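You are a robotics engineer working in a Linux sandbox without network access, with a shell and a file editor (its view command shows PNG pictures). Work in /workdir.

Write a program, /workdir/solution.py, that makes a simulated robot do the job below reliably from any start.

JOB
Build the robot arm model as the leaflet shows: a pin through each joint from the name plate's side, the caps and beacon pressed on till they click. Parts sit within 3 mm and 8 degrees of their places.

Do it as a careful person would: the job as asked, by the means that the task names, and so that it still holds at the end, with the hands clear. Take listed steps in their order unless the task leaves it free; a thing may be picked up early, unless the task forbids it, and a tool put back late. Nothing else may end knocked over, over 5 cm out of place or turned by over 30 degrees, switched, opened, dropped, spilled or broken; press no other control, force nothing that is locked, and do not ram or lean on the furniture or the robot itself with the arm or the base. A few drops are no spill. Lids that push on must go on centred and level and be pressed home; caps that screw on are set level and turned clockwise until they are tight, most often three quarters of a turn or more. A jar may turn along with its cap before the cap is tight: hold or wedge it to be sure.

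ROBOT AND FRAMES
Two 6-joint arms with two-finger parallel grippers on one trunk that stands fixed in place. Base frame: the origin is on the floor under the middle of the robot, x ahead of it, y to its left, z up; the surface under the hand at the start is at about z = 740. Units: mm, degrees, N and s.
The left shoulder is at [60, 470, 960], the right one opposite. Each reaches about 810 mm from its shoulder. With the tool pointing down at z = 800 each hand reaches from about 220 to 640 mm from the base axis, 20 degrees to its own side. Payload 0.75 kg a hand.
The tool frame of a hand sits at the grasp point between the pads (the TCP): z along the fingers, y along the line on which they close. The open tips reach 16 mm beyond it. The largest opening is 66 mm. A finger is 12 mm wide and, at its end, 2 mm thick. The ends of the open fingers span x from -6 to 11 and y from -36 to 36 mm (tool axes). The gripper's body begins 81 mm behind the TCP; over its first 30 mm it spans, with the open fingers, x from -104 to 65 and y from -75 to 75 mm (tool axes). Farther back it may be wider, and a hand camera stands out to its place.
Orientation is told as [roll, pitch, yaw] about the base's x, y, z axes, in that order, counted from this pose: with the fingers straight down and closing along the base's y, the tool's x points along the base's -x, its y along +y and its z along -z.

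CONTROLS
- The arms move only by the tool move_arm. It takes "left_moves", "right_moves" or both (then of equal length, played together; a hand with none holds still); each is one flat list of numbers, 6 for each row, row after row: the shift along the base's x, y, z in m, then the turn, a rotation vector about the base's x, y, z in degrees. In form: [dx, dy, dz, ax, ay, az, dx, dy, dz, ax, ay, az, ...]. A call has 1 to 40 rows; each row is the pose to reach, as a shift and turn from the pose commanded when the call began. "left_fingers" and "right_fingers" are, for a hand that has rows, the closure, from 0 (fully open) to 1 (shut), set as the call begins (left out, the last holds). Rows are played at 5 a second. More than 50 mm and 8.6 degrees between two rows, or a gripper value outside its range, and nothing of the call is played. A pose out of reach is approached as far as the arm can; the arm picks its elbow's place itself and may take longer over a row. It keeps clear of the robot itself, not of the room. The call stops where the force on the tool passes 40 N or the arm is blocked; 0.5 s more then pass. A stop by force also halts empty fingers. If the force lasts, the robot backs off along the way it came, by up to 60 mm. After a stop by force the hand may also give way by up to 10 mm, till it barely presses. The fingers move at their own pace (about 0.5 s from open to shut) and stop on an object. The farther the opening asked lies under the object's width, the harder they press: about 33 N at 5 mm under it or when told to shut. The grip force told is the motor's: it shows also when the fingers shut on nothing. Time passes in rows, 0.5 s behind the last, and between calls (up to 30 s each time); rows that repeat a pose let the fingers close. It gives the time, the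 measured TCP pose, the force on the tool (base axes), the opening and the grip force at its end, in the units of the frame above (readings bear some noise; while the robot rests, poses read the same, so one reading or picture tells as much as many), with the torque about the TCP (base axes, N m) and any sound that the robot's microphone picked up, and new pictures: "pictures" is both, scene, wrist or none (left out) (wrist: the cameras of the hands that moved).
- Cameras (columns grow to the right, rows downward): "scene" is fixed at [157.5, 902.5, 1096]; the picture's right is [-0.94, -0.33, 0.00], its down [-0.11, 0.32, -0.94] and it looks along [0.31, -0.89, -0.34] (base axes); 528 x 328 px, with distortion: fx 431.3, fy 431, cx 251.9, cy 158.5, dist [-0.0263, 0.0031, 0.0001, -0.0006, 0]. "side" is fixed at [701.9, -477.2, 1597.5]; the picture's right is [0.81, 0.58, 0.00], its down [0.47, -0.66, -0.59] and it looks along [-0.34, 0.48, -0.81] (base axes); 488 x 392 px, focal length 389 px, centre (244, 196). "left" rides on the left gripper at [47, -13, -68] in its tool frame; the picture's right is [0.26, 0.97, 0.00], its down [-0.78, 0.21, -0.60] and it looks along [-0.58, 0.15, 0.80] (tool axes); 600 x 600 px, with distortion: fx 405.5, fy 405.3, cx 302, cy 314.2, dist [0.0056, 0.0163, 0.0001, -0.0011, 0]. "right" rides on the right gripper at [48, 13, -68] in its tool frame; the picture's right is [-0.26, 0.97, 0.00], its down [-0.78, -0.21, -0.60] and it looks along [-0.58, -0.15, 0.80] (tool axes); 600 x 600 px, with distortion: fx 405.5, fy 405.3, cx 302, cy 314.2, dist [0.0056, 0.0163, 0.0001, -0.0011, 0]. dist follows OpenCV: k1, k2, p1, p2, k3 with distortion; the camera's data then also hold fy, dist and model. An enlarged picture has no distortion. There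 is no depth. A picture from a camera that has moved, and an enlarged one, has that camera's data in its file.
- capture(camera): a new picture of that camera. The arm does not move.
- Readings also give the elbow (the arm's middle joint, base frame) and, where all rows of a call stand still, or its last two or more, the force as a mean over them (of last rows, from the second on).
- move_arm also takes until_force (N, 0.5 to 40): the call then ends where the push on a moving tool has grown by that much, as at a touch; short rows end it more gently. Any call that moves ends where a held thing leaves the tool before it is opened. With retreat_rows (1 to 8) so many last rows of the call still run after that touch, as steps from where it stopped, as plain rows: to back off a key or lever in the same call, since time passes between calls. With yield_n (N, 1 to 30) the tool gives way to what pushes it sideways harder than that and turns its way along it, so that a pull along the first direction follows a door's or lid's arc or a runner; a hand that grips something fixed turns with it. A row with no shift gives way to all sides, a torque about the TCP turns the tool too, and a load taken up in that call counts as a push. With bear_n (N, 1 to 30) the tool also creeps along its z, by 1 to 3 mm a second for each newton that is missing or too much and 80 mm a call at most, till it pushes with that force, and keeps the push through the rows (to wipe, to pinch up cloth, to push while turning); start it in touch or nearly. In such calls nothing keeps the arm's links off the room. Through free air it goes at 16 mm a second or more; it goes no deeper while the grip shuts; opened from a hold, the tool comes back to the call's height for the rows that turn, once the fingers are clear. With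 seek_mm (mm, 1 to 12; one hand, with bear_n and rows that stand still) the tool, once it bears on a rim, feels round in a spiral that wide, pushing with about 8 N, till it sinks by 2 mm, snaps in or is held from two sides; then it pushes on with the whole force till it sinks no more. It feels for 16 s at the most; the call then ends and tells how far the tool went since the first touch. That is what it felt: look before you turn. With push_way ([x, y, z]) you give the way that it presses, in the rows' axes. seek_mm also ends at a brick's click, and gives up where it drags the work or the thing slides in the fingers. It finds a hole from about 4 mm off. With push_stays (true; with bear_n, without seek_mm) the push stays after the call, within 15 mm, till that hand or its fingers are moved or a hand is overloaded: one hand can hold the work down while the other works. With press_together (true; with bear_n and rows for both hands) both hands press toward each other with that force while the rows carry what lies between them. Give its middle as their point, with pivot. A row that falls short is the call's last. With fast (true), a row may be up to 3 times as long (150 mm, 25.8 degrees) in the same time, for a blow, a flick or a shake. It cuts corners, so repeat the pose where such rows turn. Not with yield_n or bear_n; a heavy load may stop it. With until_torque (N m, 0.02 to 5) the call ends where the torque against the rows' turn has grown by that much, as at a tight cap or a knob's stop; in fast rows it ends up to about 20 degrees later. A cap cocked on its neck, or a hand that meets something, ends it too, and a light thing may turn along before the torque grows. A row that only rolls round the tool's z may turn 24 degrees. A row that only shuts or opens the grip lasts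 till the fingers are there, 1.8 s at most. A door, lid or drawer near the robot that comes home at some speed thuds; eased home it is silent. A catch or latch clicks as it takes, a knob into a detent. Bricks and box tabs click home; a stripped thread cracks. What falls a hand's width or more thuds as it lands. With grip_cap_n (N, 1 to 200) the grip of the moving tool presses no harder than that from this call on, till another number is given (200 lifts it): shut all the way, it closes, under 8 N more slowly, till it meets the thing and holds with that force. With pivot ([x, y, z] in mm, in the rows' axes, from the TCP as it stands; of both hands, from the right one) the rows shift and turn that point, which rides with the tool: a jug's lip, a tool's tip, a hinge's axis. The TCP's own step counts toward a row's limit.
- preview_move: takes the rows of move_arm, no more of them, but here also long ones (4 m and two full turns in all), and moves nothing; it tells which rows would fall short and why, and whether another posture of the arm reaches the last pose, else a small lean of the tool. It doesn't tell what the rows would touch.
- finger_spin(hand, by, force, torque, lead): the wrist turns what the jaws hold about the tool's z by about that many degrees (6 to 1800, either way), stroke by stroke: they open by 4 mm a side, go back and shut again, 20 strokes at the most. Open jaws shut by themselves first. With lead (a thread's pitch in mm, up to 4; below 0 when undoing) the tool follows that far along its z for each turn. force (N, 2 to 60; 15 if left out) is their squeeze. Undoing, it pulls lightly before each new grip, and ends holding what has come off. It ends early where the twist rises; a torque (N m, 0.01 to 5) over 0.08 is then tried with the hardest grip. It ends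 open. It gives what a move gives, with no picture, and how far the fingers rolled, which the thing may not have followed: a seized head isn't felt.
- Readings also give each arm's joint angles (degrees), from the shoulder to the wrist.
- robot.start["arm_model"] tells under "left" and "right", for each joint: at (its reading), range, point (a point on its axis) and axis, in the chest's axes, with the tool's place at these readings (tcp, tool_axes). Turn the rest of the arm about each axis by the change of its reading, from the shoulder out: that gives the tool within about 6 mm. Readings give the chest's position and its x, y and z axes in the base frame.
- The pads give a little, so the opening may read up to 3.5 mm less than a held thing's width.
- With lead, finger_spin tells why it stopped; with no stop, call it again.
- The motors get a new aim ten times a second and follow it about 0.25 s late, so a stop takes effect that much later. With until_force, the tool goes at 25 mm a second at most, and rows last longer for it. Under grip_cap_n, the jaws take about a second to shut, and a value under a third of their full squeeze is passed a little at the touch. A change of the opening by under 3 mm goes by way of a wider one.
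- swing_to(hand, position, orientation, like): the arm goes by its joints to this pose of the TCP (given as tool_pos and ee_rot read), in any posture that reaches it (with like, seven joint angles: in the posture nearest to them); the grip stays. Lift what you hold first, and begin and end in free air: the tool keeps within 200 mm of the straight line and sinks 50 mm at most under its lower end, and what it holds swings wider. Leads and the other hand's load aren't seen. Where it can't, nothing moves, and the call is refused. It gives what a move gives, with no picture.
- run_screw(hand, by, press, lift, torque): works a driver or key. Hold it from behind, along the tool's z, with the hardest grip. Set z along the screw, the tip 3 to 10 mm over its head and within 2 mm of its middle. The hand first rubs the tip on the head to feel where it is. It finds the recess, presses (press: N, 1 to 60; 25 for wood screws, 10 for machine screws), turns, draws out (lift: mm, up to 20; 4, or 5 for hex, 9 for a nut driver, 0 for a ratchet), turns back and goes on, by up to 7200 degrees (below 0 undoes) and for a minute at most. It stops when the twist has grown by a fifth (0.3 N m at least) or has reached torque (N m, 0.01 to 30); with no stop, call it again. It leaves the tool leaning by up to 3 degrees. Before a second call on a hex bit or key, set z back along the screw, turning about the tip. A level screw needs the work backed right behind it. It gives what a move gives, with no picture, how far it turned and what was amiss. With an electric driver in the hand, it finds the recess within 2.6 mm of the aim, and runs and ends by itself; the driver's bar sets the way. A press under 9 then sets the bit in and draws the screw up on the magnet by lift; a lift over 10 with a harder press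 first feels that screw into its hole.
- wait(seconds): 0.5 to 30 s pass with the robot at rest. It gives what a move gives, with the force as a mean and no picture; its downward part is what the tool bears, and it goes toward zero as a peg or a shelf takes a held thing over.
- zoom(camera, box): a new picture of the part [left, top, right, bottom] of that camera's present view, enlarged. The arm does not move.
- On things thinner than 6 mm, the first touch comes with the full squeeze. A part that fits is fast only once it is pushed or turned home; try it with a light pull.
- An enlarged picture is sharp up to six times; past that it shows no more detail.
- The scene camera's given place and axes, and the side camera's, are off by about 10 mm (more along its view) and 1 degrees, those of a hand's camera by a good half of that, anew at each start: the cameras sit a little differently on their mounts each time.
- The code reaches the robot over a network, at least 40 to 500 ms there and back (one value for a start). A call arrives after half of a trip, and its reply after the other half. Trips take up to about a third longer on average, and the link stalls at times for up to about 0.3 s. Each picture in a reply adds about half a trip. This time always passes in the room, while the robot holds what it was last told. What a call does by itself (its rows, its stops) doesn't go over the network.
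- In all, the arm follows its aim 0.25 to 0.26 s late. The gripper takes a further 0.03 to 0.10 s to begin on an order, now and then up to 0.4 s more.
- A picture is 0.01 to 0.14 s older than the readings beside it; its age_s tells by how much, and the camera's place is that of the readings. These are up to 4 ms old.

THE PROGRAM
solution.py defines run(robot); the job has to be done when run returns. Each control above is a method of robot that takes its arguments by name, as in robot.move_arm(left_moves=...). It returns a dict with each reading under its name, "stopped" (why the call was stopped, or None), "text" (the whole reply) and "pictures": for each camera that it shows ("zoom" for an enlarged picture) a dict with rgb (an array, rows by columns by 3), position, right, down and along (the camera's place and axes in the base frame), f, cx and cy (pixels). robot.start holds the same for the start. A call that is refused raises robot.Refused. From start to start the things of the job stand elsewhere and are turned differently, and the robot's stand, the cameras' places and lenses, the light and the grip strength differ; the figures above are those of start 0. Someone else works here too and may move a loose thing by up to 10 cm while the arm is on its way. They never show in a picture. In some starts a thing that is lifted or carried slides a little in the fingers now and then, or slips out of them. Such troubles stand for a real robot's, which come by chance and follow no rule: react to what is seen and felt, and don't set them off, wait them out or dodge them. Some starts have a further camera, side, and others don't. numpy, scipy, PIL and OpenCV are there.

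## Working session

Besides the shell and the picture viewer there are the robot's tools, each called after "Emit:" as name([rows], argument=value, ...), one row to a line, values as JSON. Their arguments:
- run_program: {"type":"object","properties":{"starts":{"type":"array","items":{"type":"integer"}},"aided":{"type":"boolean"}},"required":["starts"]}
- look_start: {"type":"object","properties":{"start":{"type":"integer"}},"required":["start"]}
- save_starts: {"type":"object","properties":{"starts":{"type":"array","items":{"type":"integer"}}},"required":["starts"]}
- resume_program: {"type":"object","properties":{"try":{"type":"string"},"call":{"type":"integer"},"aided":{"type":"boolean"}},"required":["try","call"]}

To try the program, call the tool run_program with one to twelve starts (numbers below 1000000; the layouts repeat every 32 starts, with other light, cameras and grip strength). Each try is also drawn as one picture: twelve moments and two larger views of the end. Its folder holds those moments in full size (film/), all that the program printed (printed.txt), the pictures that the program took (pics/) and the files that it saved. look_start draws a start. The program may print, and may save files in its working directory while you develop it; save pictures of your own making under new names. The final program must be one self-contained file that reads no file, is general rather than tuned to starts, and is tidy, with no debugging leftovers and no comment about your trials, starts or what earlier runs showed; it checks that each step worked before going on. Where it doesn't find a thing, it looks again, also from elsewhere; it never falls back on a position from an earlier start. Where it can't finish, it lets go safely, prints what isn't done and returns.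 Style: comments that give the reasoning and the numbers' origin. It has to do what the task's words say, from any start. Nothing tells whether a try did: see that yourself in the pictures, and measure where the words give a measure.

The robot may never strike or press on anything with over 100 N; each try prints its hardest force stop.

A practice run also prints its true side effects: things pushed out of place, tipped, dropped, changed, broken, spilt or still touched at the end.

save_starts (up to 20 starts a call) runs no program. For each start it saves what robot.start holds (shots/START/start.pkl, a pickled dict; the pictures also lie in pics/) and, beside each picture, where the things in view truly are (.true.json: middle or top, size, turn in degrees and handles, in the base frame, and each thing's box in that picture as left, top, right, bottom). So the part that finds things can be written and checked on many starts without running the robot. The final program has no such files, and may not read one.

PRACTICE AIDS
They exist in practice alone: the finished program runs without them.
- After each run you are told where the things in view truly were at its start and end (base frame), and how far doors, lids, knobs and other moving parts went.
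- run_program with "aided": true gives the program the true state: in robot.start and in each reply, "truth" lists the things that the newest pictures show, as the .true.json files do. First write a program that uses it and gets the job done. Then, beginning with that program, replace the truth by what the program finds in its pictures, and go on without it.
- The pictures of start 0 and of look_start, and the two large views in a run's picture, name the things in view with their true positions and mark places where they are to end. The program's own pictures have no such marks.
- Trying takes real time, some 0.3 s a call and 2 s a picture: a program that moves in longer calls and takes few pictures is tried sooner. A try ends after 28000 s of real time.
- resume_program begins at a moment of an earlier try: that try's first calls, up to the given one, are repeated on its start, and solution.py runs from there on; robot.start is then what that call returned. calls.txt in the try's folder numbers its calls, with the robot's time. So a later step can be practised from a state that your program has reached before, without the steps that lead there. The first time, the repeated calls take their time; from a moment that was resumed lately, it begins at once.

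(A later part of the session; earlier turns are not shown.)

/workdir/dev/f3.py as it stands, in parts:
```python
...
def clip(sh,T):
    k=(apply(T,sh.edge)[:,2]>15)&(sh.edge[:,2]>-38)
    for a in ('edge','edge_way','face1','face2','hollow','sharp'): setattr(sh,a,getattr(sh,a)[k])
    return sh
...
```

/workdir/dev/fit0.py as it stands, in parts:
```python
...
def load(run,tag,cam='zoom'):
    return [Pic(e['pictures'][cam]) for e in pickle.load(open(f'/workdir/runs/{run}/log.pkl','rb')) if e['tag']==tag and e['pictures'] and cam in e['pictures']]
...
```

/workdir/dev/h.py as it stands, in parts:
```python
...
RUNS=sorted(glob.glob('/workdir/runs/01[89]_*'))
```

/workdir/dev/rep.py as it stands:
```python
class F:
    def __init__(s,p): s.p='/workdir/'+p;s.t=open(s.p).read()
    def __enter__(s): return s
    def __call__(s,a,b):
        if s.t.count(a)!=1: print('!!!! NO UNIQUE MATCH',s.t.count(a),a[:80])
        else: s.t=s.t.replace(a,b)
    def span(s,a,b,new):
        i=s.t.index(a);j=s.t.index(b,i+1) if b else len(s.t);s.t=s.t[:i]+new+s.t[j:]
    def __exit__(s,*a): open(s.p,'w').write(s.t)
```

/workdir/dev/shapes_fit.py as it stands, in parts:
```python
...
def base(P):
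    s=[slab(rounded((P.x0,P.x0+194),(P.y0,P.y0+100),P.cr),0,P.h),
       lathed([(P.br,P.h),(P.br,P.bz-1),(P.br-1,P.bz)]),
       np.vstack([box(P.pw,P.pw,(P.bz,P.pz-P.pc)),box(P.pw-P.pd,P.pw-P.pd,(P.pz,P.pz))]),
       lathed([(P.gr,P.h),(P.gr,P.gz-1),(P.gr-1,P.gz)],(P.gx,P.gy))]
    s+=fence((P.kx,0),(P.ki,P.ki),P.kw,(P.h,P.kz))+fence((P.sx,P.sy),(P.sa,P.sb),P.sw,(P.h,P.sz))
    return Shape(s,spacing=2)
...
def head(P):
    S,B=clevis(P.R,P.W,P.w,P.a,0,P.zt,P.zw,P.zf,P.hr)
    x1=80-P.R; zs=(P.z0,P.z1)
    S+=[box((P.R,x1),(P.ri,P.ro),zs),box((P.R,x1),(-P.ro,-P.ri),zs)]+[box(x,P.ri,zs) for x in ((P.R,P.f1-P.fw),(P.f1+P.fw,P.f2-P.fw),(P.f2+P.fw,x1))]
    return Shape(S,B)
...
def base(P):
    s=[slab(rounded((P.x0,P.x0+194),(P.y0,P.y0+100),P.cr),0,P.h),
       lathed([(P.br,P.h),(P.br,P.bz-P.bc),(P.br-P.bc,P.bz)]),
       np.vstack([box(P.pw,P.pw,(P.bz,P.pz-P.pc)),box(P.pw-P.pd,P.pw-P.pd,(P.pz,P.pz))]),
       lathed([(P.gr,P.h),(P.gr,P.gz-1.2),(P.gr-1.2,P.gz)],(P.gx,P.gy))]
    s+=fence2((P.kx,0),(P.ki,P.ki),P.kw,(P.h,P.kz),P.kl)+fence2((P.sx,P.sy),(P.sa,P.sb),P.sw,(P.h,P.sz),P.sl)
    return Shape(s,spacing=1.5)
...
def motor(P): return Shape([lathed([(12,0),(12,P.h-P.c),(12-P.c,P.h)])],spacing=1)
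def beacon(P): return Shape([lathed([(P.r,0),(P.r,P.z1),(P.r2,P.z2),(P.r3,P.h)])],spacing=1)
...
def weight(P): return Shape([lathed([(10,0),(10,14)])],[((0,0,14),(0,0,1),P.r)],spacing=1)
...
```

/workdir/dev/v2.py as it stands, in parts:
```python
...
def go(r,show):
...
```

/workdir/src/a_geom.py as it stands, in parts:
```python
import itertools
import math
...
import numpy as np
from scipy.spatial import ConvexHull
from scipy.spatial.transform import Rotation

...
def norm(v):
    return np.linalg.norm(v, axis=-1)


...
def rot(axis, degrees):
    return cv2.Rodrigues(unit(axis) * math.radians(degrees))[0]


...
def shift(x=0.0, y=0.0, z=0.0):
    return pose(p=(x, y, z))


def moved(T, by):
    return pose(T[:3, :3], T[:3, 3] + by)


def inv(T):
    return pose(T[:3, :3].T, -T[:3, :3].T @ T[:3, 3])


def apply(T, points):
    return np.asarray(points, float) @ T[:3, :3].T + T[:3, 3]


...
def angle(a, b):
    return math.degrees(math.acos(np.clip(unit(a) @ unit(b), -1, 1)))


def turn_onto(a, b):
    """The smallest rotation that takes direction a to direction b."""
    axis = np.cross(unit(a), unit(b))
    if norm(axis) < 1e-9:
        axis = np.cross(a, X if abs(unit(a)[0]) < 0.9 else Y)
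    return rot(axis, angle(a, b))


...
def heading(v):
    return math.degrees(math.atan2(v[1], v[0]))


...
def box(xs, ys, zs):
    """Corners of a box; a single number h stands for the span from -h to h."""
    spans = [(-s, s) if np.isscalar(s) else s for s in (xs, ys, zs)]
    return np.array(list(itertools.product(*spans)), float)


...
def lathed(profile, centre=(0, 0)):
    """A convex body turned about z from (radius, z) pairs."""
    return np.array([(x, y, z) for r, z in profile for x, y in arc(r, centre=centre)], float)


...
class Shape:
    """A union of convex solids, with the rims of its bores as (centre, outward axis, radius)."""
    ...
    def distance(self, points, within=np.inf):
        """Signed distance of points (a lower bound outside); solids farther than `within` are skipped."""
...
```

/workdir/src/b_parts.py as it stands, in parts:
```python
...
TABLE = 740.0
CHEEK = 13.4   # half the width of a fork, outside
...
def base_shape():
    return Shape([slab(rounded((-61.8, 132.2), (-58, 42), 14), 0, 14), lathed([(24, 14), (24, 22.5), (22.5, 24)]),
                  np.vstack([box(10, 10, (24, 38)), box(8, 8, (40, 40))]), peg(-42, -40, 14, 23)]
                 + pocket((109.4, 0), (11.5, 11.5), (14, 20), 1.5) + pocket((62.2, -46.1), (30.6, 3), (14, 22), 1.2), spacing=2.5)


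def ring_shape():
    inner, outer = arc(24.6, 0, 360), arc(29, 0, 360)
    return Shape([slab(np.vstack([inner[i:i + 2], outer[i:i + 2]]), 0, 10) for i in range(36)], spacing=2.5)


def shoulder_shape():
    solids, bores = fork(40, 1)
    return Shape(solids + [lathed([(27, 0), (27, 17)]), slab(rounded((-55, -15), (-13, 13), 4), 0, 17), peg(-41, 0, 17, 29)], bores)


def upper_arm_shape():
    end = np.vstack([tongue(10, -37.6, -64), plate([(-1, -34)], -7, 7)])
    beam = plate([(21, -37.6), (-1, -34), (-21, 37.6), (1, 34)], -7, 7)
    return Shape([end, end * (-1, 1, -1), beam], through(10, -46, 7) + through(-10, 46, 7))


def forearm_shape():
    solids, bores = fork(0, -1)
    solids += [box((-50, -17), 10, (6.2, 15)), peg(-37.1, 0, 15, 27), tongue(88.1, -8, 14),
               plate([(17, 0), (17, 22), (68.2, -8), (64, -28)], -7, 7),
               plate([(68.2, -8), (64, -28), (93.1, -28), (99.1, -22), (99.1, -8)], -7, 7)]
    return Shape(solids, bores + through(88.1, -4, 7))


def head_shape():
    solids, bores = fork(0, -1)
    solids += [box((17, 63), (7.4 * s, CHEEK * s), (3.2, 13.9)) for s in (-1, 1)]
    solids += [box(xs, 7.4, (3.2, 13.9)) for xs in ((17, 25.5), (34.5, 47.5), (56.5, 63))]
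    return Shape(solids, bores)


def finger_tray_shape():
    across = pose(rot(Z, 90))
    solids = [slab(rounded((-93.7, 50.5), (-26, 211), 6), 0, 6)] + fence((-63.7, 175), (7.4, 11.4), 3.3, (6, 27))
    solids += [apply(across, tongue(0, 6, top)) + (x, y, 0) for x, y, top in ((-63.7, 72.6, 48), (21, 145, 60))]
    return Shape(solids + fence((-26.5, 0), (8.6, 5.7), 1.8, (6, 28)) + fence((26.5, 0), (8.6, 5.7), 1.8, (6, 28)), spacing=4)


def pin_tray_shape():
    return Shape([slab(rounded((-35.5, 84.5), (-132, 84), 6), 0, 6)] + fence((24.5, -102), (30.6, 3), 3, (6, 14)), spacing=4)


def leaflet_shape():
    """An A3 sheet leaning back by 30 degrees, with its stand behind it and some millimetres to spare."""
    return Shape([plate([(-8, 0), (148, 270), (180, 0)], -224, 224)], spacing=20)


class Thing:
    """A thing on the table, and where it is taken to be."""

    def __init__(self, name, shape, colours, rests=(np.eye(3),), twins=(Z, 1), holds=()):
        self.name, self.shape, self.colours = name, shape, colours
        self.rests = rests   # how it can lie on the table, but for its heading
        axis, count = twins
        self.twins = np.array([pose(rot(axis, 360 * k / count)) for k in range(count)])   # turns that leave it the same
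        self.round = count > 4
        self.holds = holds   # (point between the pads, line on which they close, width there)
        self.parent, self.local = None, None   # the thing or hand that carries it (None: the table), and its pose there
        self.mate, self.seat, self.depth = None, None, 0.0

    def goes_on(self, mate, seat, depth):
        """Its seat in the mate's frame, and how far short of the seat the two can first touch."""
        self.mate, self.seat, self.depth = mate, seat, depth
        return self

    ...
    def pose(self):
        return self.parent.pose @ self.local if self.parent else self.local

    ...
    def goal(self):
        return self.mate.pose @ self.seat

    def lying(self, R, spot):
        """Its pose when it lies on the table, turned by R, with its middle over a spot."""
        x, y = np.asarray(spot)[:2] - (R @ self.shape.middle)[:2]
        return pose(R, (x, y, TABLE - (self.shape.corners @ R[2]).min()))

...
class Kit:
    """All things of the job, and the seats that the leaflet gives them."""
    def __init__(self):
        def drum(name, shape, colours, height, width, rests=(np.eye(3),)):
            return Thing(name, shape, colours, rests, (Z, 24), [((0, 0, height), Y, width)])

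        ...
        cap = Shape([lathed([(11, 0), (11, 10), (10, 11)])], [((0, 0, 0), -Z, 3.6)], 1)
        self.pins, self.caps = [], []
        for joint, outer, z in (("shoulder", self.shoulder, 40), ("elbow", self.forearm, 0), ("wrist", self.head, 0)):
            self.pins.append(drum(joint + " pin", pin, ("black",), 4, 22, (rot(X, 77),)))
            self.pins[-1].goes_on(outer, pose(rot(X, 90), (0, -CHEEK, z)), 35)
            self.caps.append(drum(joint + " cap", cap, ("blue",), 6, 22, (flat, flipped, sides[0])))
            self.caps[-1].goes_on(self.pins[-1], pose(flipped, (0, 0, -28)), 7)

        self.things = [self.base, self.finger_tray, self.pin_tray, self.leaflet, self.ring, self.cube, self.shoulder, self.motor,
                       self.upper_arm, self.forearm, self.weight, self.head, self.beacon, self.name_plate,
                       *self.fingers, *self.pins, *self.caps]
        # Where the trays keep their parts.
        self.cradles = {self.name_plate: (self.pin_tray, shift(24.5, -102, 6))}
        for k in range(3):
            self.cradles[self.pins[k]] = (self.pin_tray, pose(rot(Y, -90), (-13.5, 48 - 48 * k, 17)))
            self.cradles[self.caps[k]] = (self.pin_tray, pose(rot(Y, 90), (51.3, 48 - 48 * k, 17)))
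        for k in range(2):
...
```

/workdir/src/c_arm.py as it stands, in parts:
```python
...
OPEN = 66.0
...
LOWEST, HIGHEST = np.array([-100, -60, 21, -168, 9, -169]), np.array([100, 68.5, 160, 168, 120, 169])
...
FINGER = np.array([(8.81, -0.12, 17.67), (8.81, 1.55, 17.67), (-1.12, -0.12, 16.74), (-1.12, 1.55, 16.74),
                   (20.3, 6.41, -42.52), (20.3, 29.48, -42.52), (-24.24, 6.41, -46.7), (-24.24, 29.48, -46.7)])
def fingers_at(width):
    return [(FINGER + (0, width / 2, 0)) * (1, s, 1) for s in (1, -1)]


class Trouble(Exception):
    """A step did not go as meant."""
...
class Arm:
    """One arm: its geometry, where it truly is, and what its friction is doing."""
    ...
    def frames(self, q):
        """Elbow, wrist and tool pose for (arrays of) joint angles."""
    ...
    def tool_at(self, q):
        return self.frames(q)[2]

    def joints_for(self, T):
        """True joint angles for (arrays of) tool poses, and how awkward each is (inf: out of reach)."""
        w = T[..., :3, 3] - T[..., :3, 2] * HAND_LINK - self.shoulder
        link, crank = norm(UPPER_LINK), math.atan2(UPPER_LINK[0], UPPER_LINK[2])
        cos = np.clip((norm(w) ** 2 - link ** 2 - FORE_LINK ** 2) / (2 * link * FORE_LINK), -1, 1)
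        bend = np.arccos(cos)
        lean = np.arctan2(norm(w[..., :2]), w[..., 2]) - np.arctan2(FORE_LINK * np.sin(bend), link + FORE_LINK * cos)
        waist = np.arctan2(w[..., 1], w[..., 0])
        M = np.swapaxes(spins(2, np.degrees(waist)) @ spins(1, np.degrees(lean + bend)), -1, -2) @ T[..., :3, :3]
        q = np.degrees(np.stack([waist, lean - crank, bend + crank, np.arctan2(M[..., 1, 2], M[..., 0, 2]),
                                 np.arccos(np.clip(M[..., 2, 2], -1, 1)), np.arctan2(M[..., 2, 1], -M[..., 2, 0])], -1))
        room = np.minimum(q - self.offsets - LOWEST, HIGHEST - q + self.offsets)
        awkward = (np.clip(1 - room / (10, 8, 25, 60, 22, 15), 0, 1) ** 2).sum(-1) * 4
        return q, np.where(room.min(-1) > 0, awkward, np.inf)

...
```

View /workdir/pics/l1.png

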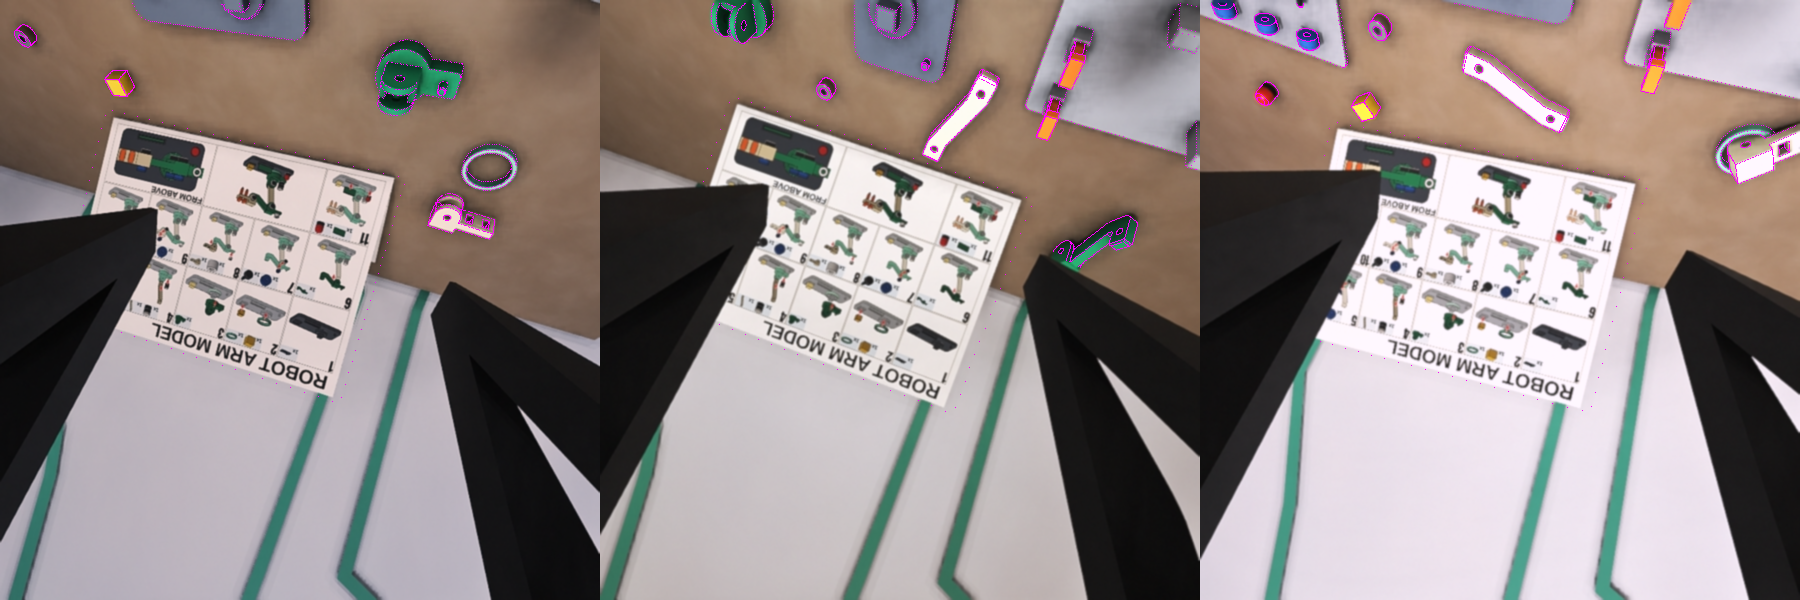

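```bash
cd /workdir && cat > src/e_plan.py <<'E'
from d_see import *


# ----------------------------------------------------------------------------
# Planning: which hand takes a part, how, and by what way.
# ----------------------------------------------------------------------------

def packed(xs, ys, zs, radius):
    """Balls (x, y, z, radius) that fill a box, corners included."""
    spans = [np.linspace(a + 0.6 * radius, b - 0.6 * radius, math.ceil((b - a) / radius / 1.3)) for a, b in (xs, ys, zs)]
    return np.array([(*centre, radius) for centre in itertools.product(*spans)])


def finger_balls():
    balls = list(packed((-28, 26), (8, 38), (-81, -48), 12))
    for share in np.linspace(0, 1, 14) ** 1.3:
        a, b, d, c = FINGER[:4] + (FINGER[4:] - FINGER[:4]) * share
        for p, q in ((a, b), (b, c), (c, d), (d, a)):
            balls += [(*point, 2 * share) for point in np.linspace(p, q, int(norm(q - p) / (3 + 5 * share)) + 1, endpoint=False)]
    return np.array(balls)


# The fingers' rail, the wrist, the motor's housing and the camera, in tool axes.
BODY_BALLS = np.vstack([packed((-30, 30), (-75, 75), (-115, -81), 15), packed((-35, 35), (-35, 35), (-225, -115), 30),
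                        packed((-104, -30), (-25, 25), (-160, -95), 18), packed((30, 66), (-35, 35), (-110, -58), 13)])
FINGER_BALLS = finger_balls()
PAD = 2.5          # the pads' middle, along the tool's x
STAND_OFF = 70.0   # from this far back along its fingers a hand has a good view of what it is to grip
SPARE = 15.0       # the fingers open this much wider than what they are to grip


def hand_balls(width):
    return np.vstack([BODY_BALLS] + [(FINGER_BALLS + (0, width / 2, 0, 0)) * (1, s, 1, 1) for s in (1, -1)])


def skin(thing):
    """A thing's edges as balls."""
    points = thing.shape.edge[::max(1, len(thing.shape.edge) // 250)]
    return np.c_[points, np.zeros(len(points))]


def carried(poses, balls):
    """The balls at each of the poses."""
    poses = np.asarray(poses)
    centres = balls[:, :3] @ np.swapaxes(poses[..., :3, :3], -1, -2) + poses[..., None, :3, 3]
    return np.concatenate([centres, np.broadcast_to(balls[:, 3:], centres.shape[:-1] + (1,))], -1)


def facing(arm, eye, target, roll=0.0):
    """The tool pose that has the camera at `eye` and the target in the free part of its picture, above the fingertips."""
    R = rot(Z, heading(eye - arm.shoulder) + roll) @ np.diag([-1.0, 1, -1])
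    R = turn_onto(R @ (-0.23, 0.06 * arm.side, 1), target - eye) @ R
    return pose(R, eye - R @ arm.design_mount[:3, 3])


class Grasp:
    def __init__(self, tool, width, cost):
        self.tool, self.width, self.cost = tool, width, cost   # the tool's pose in the thing's frame
        self.opening = min(width + SPARE, OPEN)


@functools.cache
def grasps(thing):
    """All ways to grip a thing at its holds in which nothing but the pads touches it."""
    found = []
    for point, line, width, cost in thing.holds:
        shut, opened = hand_balls(width + 1.5), hand_balls(min(width + SPARE, OPEN))
        for way, turn, reach in itertools.product((1,) if thing.round else (1, -1), range(0, 360, 10), (5, 9, 13)):
            R = turn_onto(Y, way * line) @ rot(Y, turn)
            T = pose(R, point - R @ (PAD, 0, reach))
            balls = np.vstack([carried(T, shut), carried(T @ shift(z=-20), opened)])
            if (thing.shape.distance(balls[:, :3], 31) > balls[:, 3]).all():
                found.append(Grasp(T, width, cost + (reach / 13) ** 2))   # the very tips hold least well
    return found


class Station:
    """A pose in which a thing is picked up or let go, and the straight way by which it leaves or comes."""

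    def __init__(self, where, away=50 * Z):
        self.pose, self.away = where, away


class Leg:
    """One carry: an arm and its grasp, the tool's poses at both ends, and the station where it ends."""

    def __init__(self, arm, grasp, first, last, station):
        self.arm, self.grasp, self.first, self.last, self.station = arm, grasp, first, last, station


class Planner:
    def __init__(self, kit, arms):
        self.kit, self.arms = kit, arms

    def others(self, *ignored):
        """All that is in the way, but for these things and what they carry."""
        return [t for t in self.kit.things if t.known and not any(link in ignored for link in t.chain)]

    def room(self, balls, things, enough=20.0):
        """The least distance of each set of balls from the table, the walls, the robot's platform and the things."""
        points, radius = balls[..., :3].reshape(-1, 3), balls[..., 3].ravel()
        x, y, z = points.T
        far = np.minimum.reduce([z - TABLE, 915 - x, y + 605, np.maximum(x - 178, z - 842), radius + enough])
        for thing in things:
            near = np.flatnonzero(((points - thing.middle) ** 2).sum(1) < (thing.shape.radius + radius + enough) ** 2)
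            if len(near):
                inside = apply(inv(thing.pose), points[near])
                far[near] = np.minimum(far[near], thing.shape.distance(inside, enough + radius[near].max()))
        return (far - radius).reshape(balls.shape[:-1]).min(-1)

    def arm_balls(self, arm, path, width):
        """Forearm, hand and load of an arm along a path of joint angles."""
        elbow, wrist, tools = arm.frames(path)
        balls = np.vstack([BODY_BALLS, hand_balls(width)[len(BODY_BALLS)::3]] + ([carried(arm.held.local, skin(arm.held)[::3])] if arm.held else []))
        link = np.stack([np.c_[wrist + (elbow - wrist) * share, np.full(len(path), 45.0)] for share in np.linspace(0, 1, 7)], 1)
        return np.concatenate([carried(tools, balls), link], 1)

    def arm_room(self, arm, path, width):
        balls = self.arm_balls(arm, path, width)
        other = self.arms[arm is self.arms[0]]
        theirs = self.arm_balls(other, other.q[None], other.width)[0]
        apart = [(cdist(ours[:, :3], theirs[:, :3]) - ours[:, 3:] - theirs[:, 3]).min() for ours in balls]
        return np.minimum(self.room(balls, self.others(*self.arms)), apart)

    def route(self, arm, goal, width):
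        """Joint angles by which an arm gets to a pose, clear of everything.  Tipping the shoulder back lifts the hand."""
        start, (end, awkward) = arm.q, arm.joints_for(goal, 4)
        if np.isinf(awkward):
            raise Trouble(f"the {arm.name} arm does not reach there")
        ends = self.arm_room(arm, np.array([start, end]), width)
        places = arm.tool_at([start, end])[:, :3, 3]

        @functools.cache
        def free(a, b):
            path = np.linspace(a, b, int(np.abs(np.subtract(b, a)) @ (10, 10, 7, 3, 4, 2) / 22) + 2)
            away = cdist(arm.tool_at(path)[:, :3, 3], places)
            return (self.arm_room(arm, path, width) > np.minimum((ends - 1 + 0.1 * away).min(1), 18)).all()

        def lifted(q, by, drawn_in):
            return np.clip(q + by * np.array([0, -1 - drawn_in, 1.4 * drawn_in, 0, 0, 0]), LOWEST, HIGHEST) if by else q

        for drawn_in in (0, 0.7):
            for a, b in sorted(itertools.product((0, 6, 13, 22, 34), repeat=2), key=sum):
                corners = [tuple(q) for q in (start, lifted(start, a, drawn_in), lifted(end, b, drawn_in), end)]
                if all(p == q or free(p, q) for p, q in zip(corners, corners[1:])):
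                    return np.array(list(dict.fromkeys(corners)))
        raise Trouble(f"the {arm.name} arm finds no free way there")

    def viewpoint(self, point, distance, arms, unlike=(), side=None):
        """An arm and a pose from which it sees a point: if given, from that side, and not from where `unlike` looked."""
        choices = []
        for arm, bearing, height, roll in itertools.product(arms, range(0, 360, 30), (35, 50, 65, 80), (-60, -20, 20, 60)):
            way = rot(Z, bearing) @ rot(Y, -height) @ X
            T = facing(arm, point + distance * way, point, roll)
            q, awkward = arm.joints_for(T)
            alike = sum(3 * math.exp(-angle(way, eye - point) / 25) for eye in unlike)
            choices.append((awkward + alike + (angle(way, Z if side is None else side) / 35) ** 2 + norm(q - arm.q) / 100, arm, q, T, way))
        for cost, arm, q, T, way in sorted(choices, key=lambda c: c[0]):
            sight = point + np.linspace(45, distance, 20)[:, None] * way
            if cost < np.inf and self.arm_room(arm, q[None], OPEN)[0] > 18 and self.room(np.c_[sight, np.zeros(20)], self.others(arm)) > 5:
                return arm, T
        raise Trouble("no hand gets a view of the place")

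    def effort(self, arm, tools, away):
        """How awkward it is to work at (arrays of) tool poses, to come there and to leave."""
        lifted = tools.copy()
        lifted[..., :3, 3] += away
        lean = np.degrees(np.arccos(np.clip(-tools[..., 2, 2], -1, 1)))
        return sum(arm.joints_for(T)[1] for T in (tools, lifted, tools @ shift(z=-STAND_OFF))) / 2 + (lean / 45) ** 2

    def tightness(self, thing, tool, grasp, away):
        """What it costs to have so little room round the hand as it comes, grips and leaves (inf: it would touch)."""
        coming = [tool @ shift(z=-back) for back in (0, 12, 30, STAND_OFF)]
        leaving = [moved(tool, away * share) for share in (0, 0.3, 0.6, 1)]
        balls = np.concatenate([carried(coming, hand_balls(grasp.opening)), carried(leaving, hand_balls(grasp.width + 1))])
        room = self.room(balls, self.others(thing), 5).min()
        return (5 - room) ** 2 / 12 if room > 0.8 else np.inf

    def free_stations(self, thing, keep_off=()):
        """Poses in which a thing can be laid down on free parts of the table."""
        grid = np.array(list(itertools.product(range(250, 680, 25), range(-450, 451, 25), [TABLE + 3])))
        things = self.others(thing)
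        taken = np.vstack([carried(t.pose, skin(t))[:, :2] for t in things] + list(keep_off))
        free = cKDTree(taken).query(grid[:, :2])[0] > max(thing.shape.radius + 8, 40)
        for t in things:
            free &= t.shape.distance(apply(inv(t.pose), grid)) > 0
        grid = grid[free]
        # Where both arms reach, and where each works best.
        wanted = [(400, 0), (520, 0), (300, 170), (300, -170), (430, 330), (430, -330)]
        spots = {tuple(grid[norm(grid[:, :2] - spot).argmin()]) for spot in wanted if len(grid)}
        yaws = range(0, 360, 360 if thing.round else 20)
        return [Station(thing.lying(rot(Z, yaw) @ rest, spot)) for spot in spots for rest in thing.rests[:thing.steady] for yaw in yaws]

    def carry(self, thing, ends, stops=(), arms=None):
        """The best series of carries that takes a thing to one of the ends, laying it down at stops where need be.

        Reach is worked out for all grasps at all stations; room is checked only for those that the best series uses.
        """
        stations, options = [Station(thing.pose), *stops, *ends], grasps(thing)
        own = thing.twins[:, None] @ np.array([g.tool for g in options])
        lowest = np.vstack([BODY_BALLS, np.c_[np.vstack(fingers_at(OPEN / 2)), np.zeros(16)]])
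        cost = np.full((len(stations), 2) + own.shape[:2], np.inf, np.float32)   # by station, arm, twin and grasp
        for s, station in enumerate(stations):
            tools = station.pose @ own
            clear = (tools[..., 2, :3] @ lowest[:, :3].T - lowest[:, 3]).min(-1) + tools[..., 2, 3] > TABLE - 1
            for a, arm in enumerate(self.arms):
                if arm in (arms or self.arms):
                    cost[s, a][clear] = self.effort(arm, tools[clear], station.away)
        cost += np.array([g.cost / 2 for g in options], np.float32)
        least, checked, first_end = cost.min(2), set(), 1 + len(stops)
        for _ in range(1500):
            # What it costs to finish from each station, with no carry more, with one, with two and with three.
            left = [np.where(np.arange(len(stations)) >= first_end, 0, np.inf).astype(np.float32)]
            for _ in range(3 if stops else 1):
                holding = (least + left[-1][:, None, None]).min(0)
                left.append(np.minimum(left[0], (least + holding).min((1, 2)) + 3))
            if np.isinf(left[-1][0]):
                break
            legs, s, sound = [], 0, True
            while s < first_end:
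                total = least[s] + least + left[-2 - len(legs)][:, None, None]
                total[0] = np.inf
                after, a, g = np.unravel_index(total.argmin(), total.shape)
                tools = []
                for k in (s, after):
                    twin = cost[k, a, :, g].argmin()
                    tools.append(stations[k].pose @ own[twin, g])
                    if (k, twin, g) not in checked:
                        checked.add((k, twin, g))
                        cost[k, :, twin, g] += self.tightness(thing, tools[-1], options[g], stations[k].away)
                        least[k], sound = cost[k].min(1), False
                legs.append(Leg(self.arms[a], options[g], *tools, stations[after]))
                s = after
            if sound:
                return legs, left[-1][0] - 3
        return [], np.inf

    def way_to_seat(self, thing):
        seat = [Station(thing.goal, thing.goal[:3, 2] * (thing.depth + 25))]
        direct = self.carry(thing, seat)
        return direct if direct[1] < 7 else min(direct, self.carry(thing, seat, self.free_stations(thing)), key=lambda c: c[1])
E
cd dev && python - <<'E'
from rep import F
with F('src/a_geom.py') as r:
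    r("import itertools","import functools\nimport itertools")
    r("import ConvexHull\n","import ConvexHull, cKDTree\nfrom scipy.spatial.distance import cdist\n")
with F('src/c_arm.py') as r:
    r('''    def joints_for(self, T):
        """True joint angles for (arrays of) tool poses, and how awkward each is (inf: out of reach)."""''','''    def joints_for(self, T, leeway=0.0):
        """True joint angles for (arrays of) tool poses, and how awkward each is (inf: out of range by over `leeway`)."""''')
    r("room.min(-1) > 0,","room.min(-1) > -leeway,")
with F('src/b_parts.py') as r:
    r("twins=(Z, 1), holds=()):","twins=(Z, 1), holds=(), steady=1):")
    r("        self.rests = rests   # how it can lie on the table, but for its heading\n","        self.rests, self.steady = rests, steady   # how it can lie, but for its heading; in the first so many it may be laid down\n")
    r("line on which they close, width there)","line on which they close, width there, how much worse than the best)")
    r.span("        def drum(","        self.things = [",'''        def drum(name, shape, colours, height, width, rests=(np.eye(3),), steady=1):
            return Thing(name, shape, colours, rests, (Z, 24), [((0, 0, height), Y, width, 0)], steady)

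        flat, flipped, sides = np.eye(3), rot(X, 180), (rot(X, 90), rot(X, -90))
        self.base = Thing("base", base_shape(), ("slate",),
                          holds=[((0, 0, 32), X, 20, 0), ((0, 0, 32), Y, 20, 0)] + [((0, 0, 21), rot(Z, a) @ X, 48, 1) for a in (30, 60, 120, 150)])
        self.finger_tray = Thing("finger tray", finger_tray_shape(), ("grey",))
        self.pin_tray = Thing("pin tray", pin_tray_shape(), ("grey",))
        self.leaflet = Thing("leaflet", leaflet_shape(), ("paper",))

        self.ring = drum("ring", ring_shape(), ("mint",), 7.5, 58).goes_on(self.base, shift(z=14), 26)
        self.cube = Thing("cube", Shape([box(10.9, 10.9, (0.1, 21.9))], spacing=1), ("yellow",), twins=(Z, 4),
                          holds=[((0, 0, 16.5), Y, 22, 0)]).goes_on(self.base, shift(109.4, 0, 14), 6)
        self.shoulder = Thing("shoulder", shoulder_shape(), ("green",),
                              holds=[((0, 0, 33), Y, 2 * CHEEK, 0), ((0, 0, 33), X, 34, 0)]
                              + [((0, 0, 11), rot(Z, a) @ Y, 54, 1.5) for a in (-40, -20, 20, 40)]).goes_on(self.base, shift(z=24), 16)
        self.motor = drum("motor", Shape([lathed([(12, 0), (12, 27.5), (10.5, 29)])], spacing=1), ("black", "steel"), 17, 24)
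        self.motor.goes_on(self.shoulder, shift(-41, 0, 17), 12)
        beam = rot(Y, -15.6)
        self.upper_arm = Thing("upper arm", upper_arm_shape(), ("cream",), sides, (Y, 2),
                               [(beam @ (0, y, z), beam @ X, 20.2, z / 40) for y in (-2, 2) for z in (0, 20)]
                               + [((-10, y, 49), X, 22, 1.5) for y in (-2, 2)], 2)
        self.upper_arm.goes_on(self.shoulder, shift(-10, 0, 86), 35)
        self.forearm = Thing("forearm", forearm_shape(), ("green",), (rot(Y, -10),) + sides,
                             holds=[((6, 0, 12), Y, 2 * CHEEK, 0), ((32, 0, 3), Y, 14, 0.5), ((38, 0, -1.4), rot(Y, 30.6) @ Z, 19, 1.5),
                                    ((88.1, 0, 3), X, 22, 4)], steady=3)
        self.forearm.goes_on(self.upper_arm, shift(-10, 0, 46), 35)
        bore = [((0, 0, 14), Z, 4.6), ((0, 0, 0), -Z, 4.6)]
        self.weight = drum("counterweight", Shape([lathed([(10, 0), (10, 14)])], bore, 1), ("steel",), 10.5, 20)
        self.weight.goes_on(self.forearm, shift(-37.1, 0, 15), 12)
        self.head = Thing("gripper head", head_shape(), ("cream",), (rot(Y, 18),) + sides + (flipped, flipped @ rot(Y, -11)),
                          holds=[((5, 0, 11), Y, 2 * CHEEK, 0), ((41, 0, 8.5), Y, 2 * CHEEK, 1), ((41, 0, 8.5), Z, 10.7, 1.5),
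                                 ((0, 0, 21), X, 34, 3)], steady=3)
        self.head.goes_on(self.forearm, shift(88.1, 0, -4), 35)
        finger = Shape([box(5.9, 11.9, (0, 9.9)), np.vstack([box(4, 7, (0, -39)), box(2, 4, (-47, -47))])], spacing=1)
        self.fingers = [Thing(name, finger, ("orange",), (rot(Y, 87),), (Z, 2), [((0, 0, 7), Y, 24, 0), ((0, 0, 7), X, 12, 0)], 0)
                        .goes_on(self.head, shift(x, 0, 13.9), 47) for name, x in (("inner finger", 30), ("outer finger", 52))]
        self.beacon = drum("beacon", Shape([lathed([(10, 0), (10, 20), (8.5, 24.1), (4.9, 27)])], spacing=1), ("red", "black"), 14, 20)
        self.beacon.goes_on(self.base, shift(-42, -40, 14), 9)
        self.name_plate = Thing("name plate", Shape([box(30, 2.5, (0, 30))]), ("green",), sides[:1], (Z, 2),
                                [((0, 0, 23), Y, 5, 0)], 0).goes_on(self.base, shift(62.2, -46.1, 14), 8)

        pin = Shape([lathed([(10.4, 8), (11, 7.4), (11, 0.6), (10.4, 0)]), lathed([(4, 0), (4, -27), (3, -28)]),
                     lathed([(3, -28), (3, -33.5), (2, -35)])], spacing=1)
        cap = Shape([lathed([(11, 0), (11, 10), (10, 11)])], [((0, 0, 0), -Z, 3.6)], 1)
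        self.pins, self.caps = [], []
        for joint, outer, z in (("shoulder", self.shoulder, 40), ("elbow", self.forearm, 0), ("wrist", self.head, 0)):
            self.pins.append(drum(joint + " pin", pin, ("black",), 7, 22, (rot(X, 77),), 0))
            self.pins[-1].goes_on(outer, pose(rot(X, 90), (0, -CHEEK, z)), 35)
            self.caps.append(drum(joint + " cap", cap, ("blue",), 7, 22, (flat, flipped, sides[0]), 0))
            self.caps[-1].goes_on(self.pins[-1], pose(flipped, (0, 0, -28)), 7)

''')
E
cat > p1.py <<'E'
from v2 import *
import io,contextlib
out={}
for r in RUNS:
    with contextlib.redirect_stdout(io.StringIO()): B,P,kit=go(r,[])
    out[r]={t.name:t.pose for t in kit.things if t.known}
pickle.dump(out,open('/workdir/dev/layouts.pkl','wb'))
E
python p1.py; cat > p2.py <<'E'
from h import *
L=pickle.load(open('/workdir/dev/layouts.pkl','rb'))
kit=Kit();arms=[Arm('left'),Arm('right')];pl=Planner(kit,arms)
order=[kit.ring,kit.cube,kit.shoulder,kit.motor,kit.upper_arm,kit.pins[0],kit.caps[0],kit.forearm,kit.pins[1],kit.caps[1],kit.weight,kit.head,kit.pins[2],kit.caps[2],*kit.fingers,kit.beacon,kit.name_plate]
def setup(r,T):
    for t in kit.things: t.parent=None;t.local=L[r].get(t.name)
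    kit.base.local=T
def desc(legs): return ' + '.join(f"{l.arm.name[0]} w{l.grasp.width:.0f} lean {angle(l.first[:3,2],-Z):.0f}>{angle(l.last[:3,2],-Z):.0f}" for l in legs)
if __name__=='__main__':
  setup(RUNS[int(sys.argv[1])],pose(rot(Z,float(sys.argv[4])),(float(sys.argv[2]),float(sys.argv[3]),740)))
  for t in order:
    if t.known:
        t0=time.time();n=len(grasps(t));t1=time.time();legs,c=pl.way_to_seat(t);print(t.name,n,f'{t1-t0:.1f} {time.time()-t1:.1f}s cost {c:.1f}',desc(legs))
    t.parent,t.local=t.mate,t.seat
E
python p2.py 3 290 0 0
```

```text
ring 108 0.2 0.7s cost 1.8 l w58 lean 10>10
cube 216 0.0 0.1s cost 2.7 r w22 lean 40>40
shoulder 910 0.8 0.0s cost 4.4 l w34 lean 40>40
motor 108 0.0 0.1s cost 0.6 r w24 lean 20>20
upper arm 794 0.4 0.1s cost 5.6 l w22 lean 31>60
shoulder pin 108 0.0 0.8s cost 2.4 r w22 lean 19>20
shoulder cap 108 0.0 3.0s cost inf 
forearm 437 0.6 0.0s cost 0.2 l w27 lean 5>0
elbow pin 108 0.0 0.7s cost 2.8 r w22 lean 19>20
elbow cap 108 0.0 3.5s cost inf 
counterweight 108 0.0 0.1s cost 1.9 r w20 lean 31>30
gripper head 602 0.7 0.0s cost 0.2 l w27 lean 6>10
wrist pin 108 0.0 0.8s cost 3.0 r w22 lean 19>20
wrist cap 108 0.0 3.2s cost inf 
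inner finger 432 0.1 0.6s cost 2.0 l w24 lean 21>20
outer finger 432 0.1 0.6s cost 2.2 l w24 lean 21>20
beacon 108 0.0 3.6s cost 2.1 r w20 lean 39>40
name plate 216 0.0 1.1s cost inf 
```

```bash
cd /workdir; ls; wc -l src/*.py dev/*.py
```

```text
dev
pics
runs
shots
solution.py
src
start0
   226 src/a_geom.py
   214 src/b_parts.py
   260 src/c_arm.py
   413 src/d_see.py
   241 src/e_plan.py
    93 dev/basic.py
     7 dev/build.py
    15 dev/c1.py
    12 dev/f1.py
     5 dev/f2.py
    48 dev/f3.py
     4 dev/f4.py
    21 dev/f5.py
    24 dev/f6.py
    16 dev/f7.py
    87 dev/fit0.py
    22 dev/g1.py
    15 dev/g2.py
     7 dev/g3.py
    16 dev/g4.py
     7 dev/g5.py
    22 dev/h.py
    16 dev/mont.py
     7 dev/p1.py
    14 dev/p2.py
     9 dev/rep.py
    96 dev/shapes_fit.py
     8 dev/sv.py
     3 dev/t1.py
    18 dev/t2.py
    30 dev/t3.py
    11 dev/t4.py
    10 dev/v1.py
    32 dev/v2.py
    29 dev/v3.py
    13 dev/v4.py
    15 dev/x1.py
  2086 total
```

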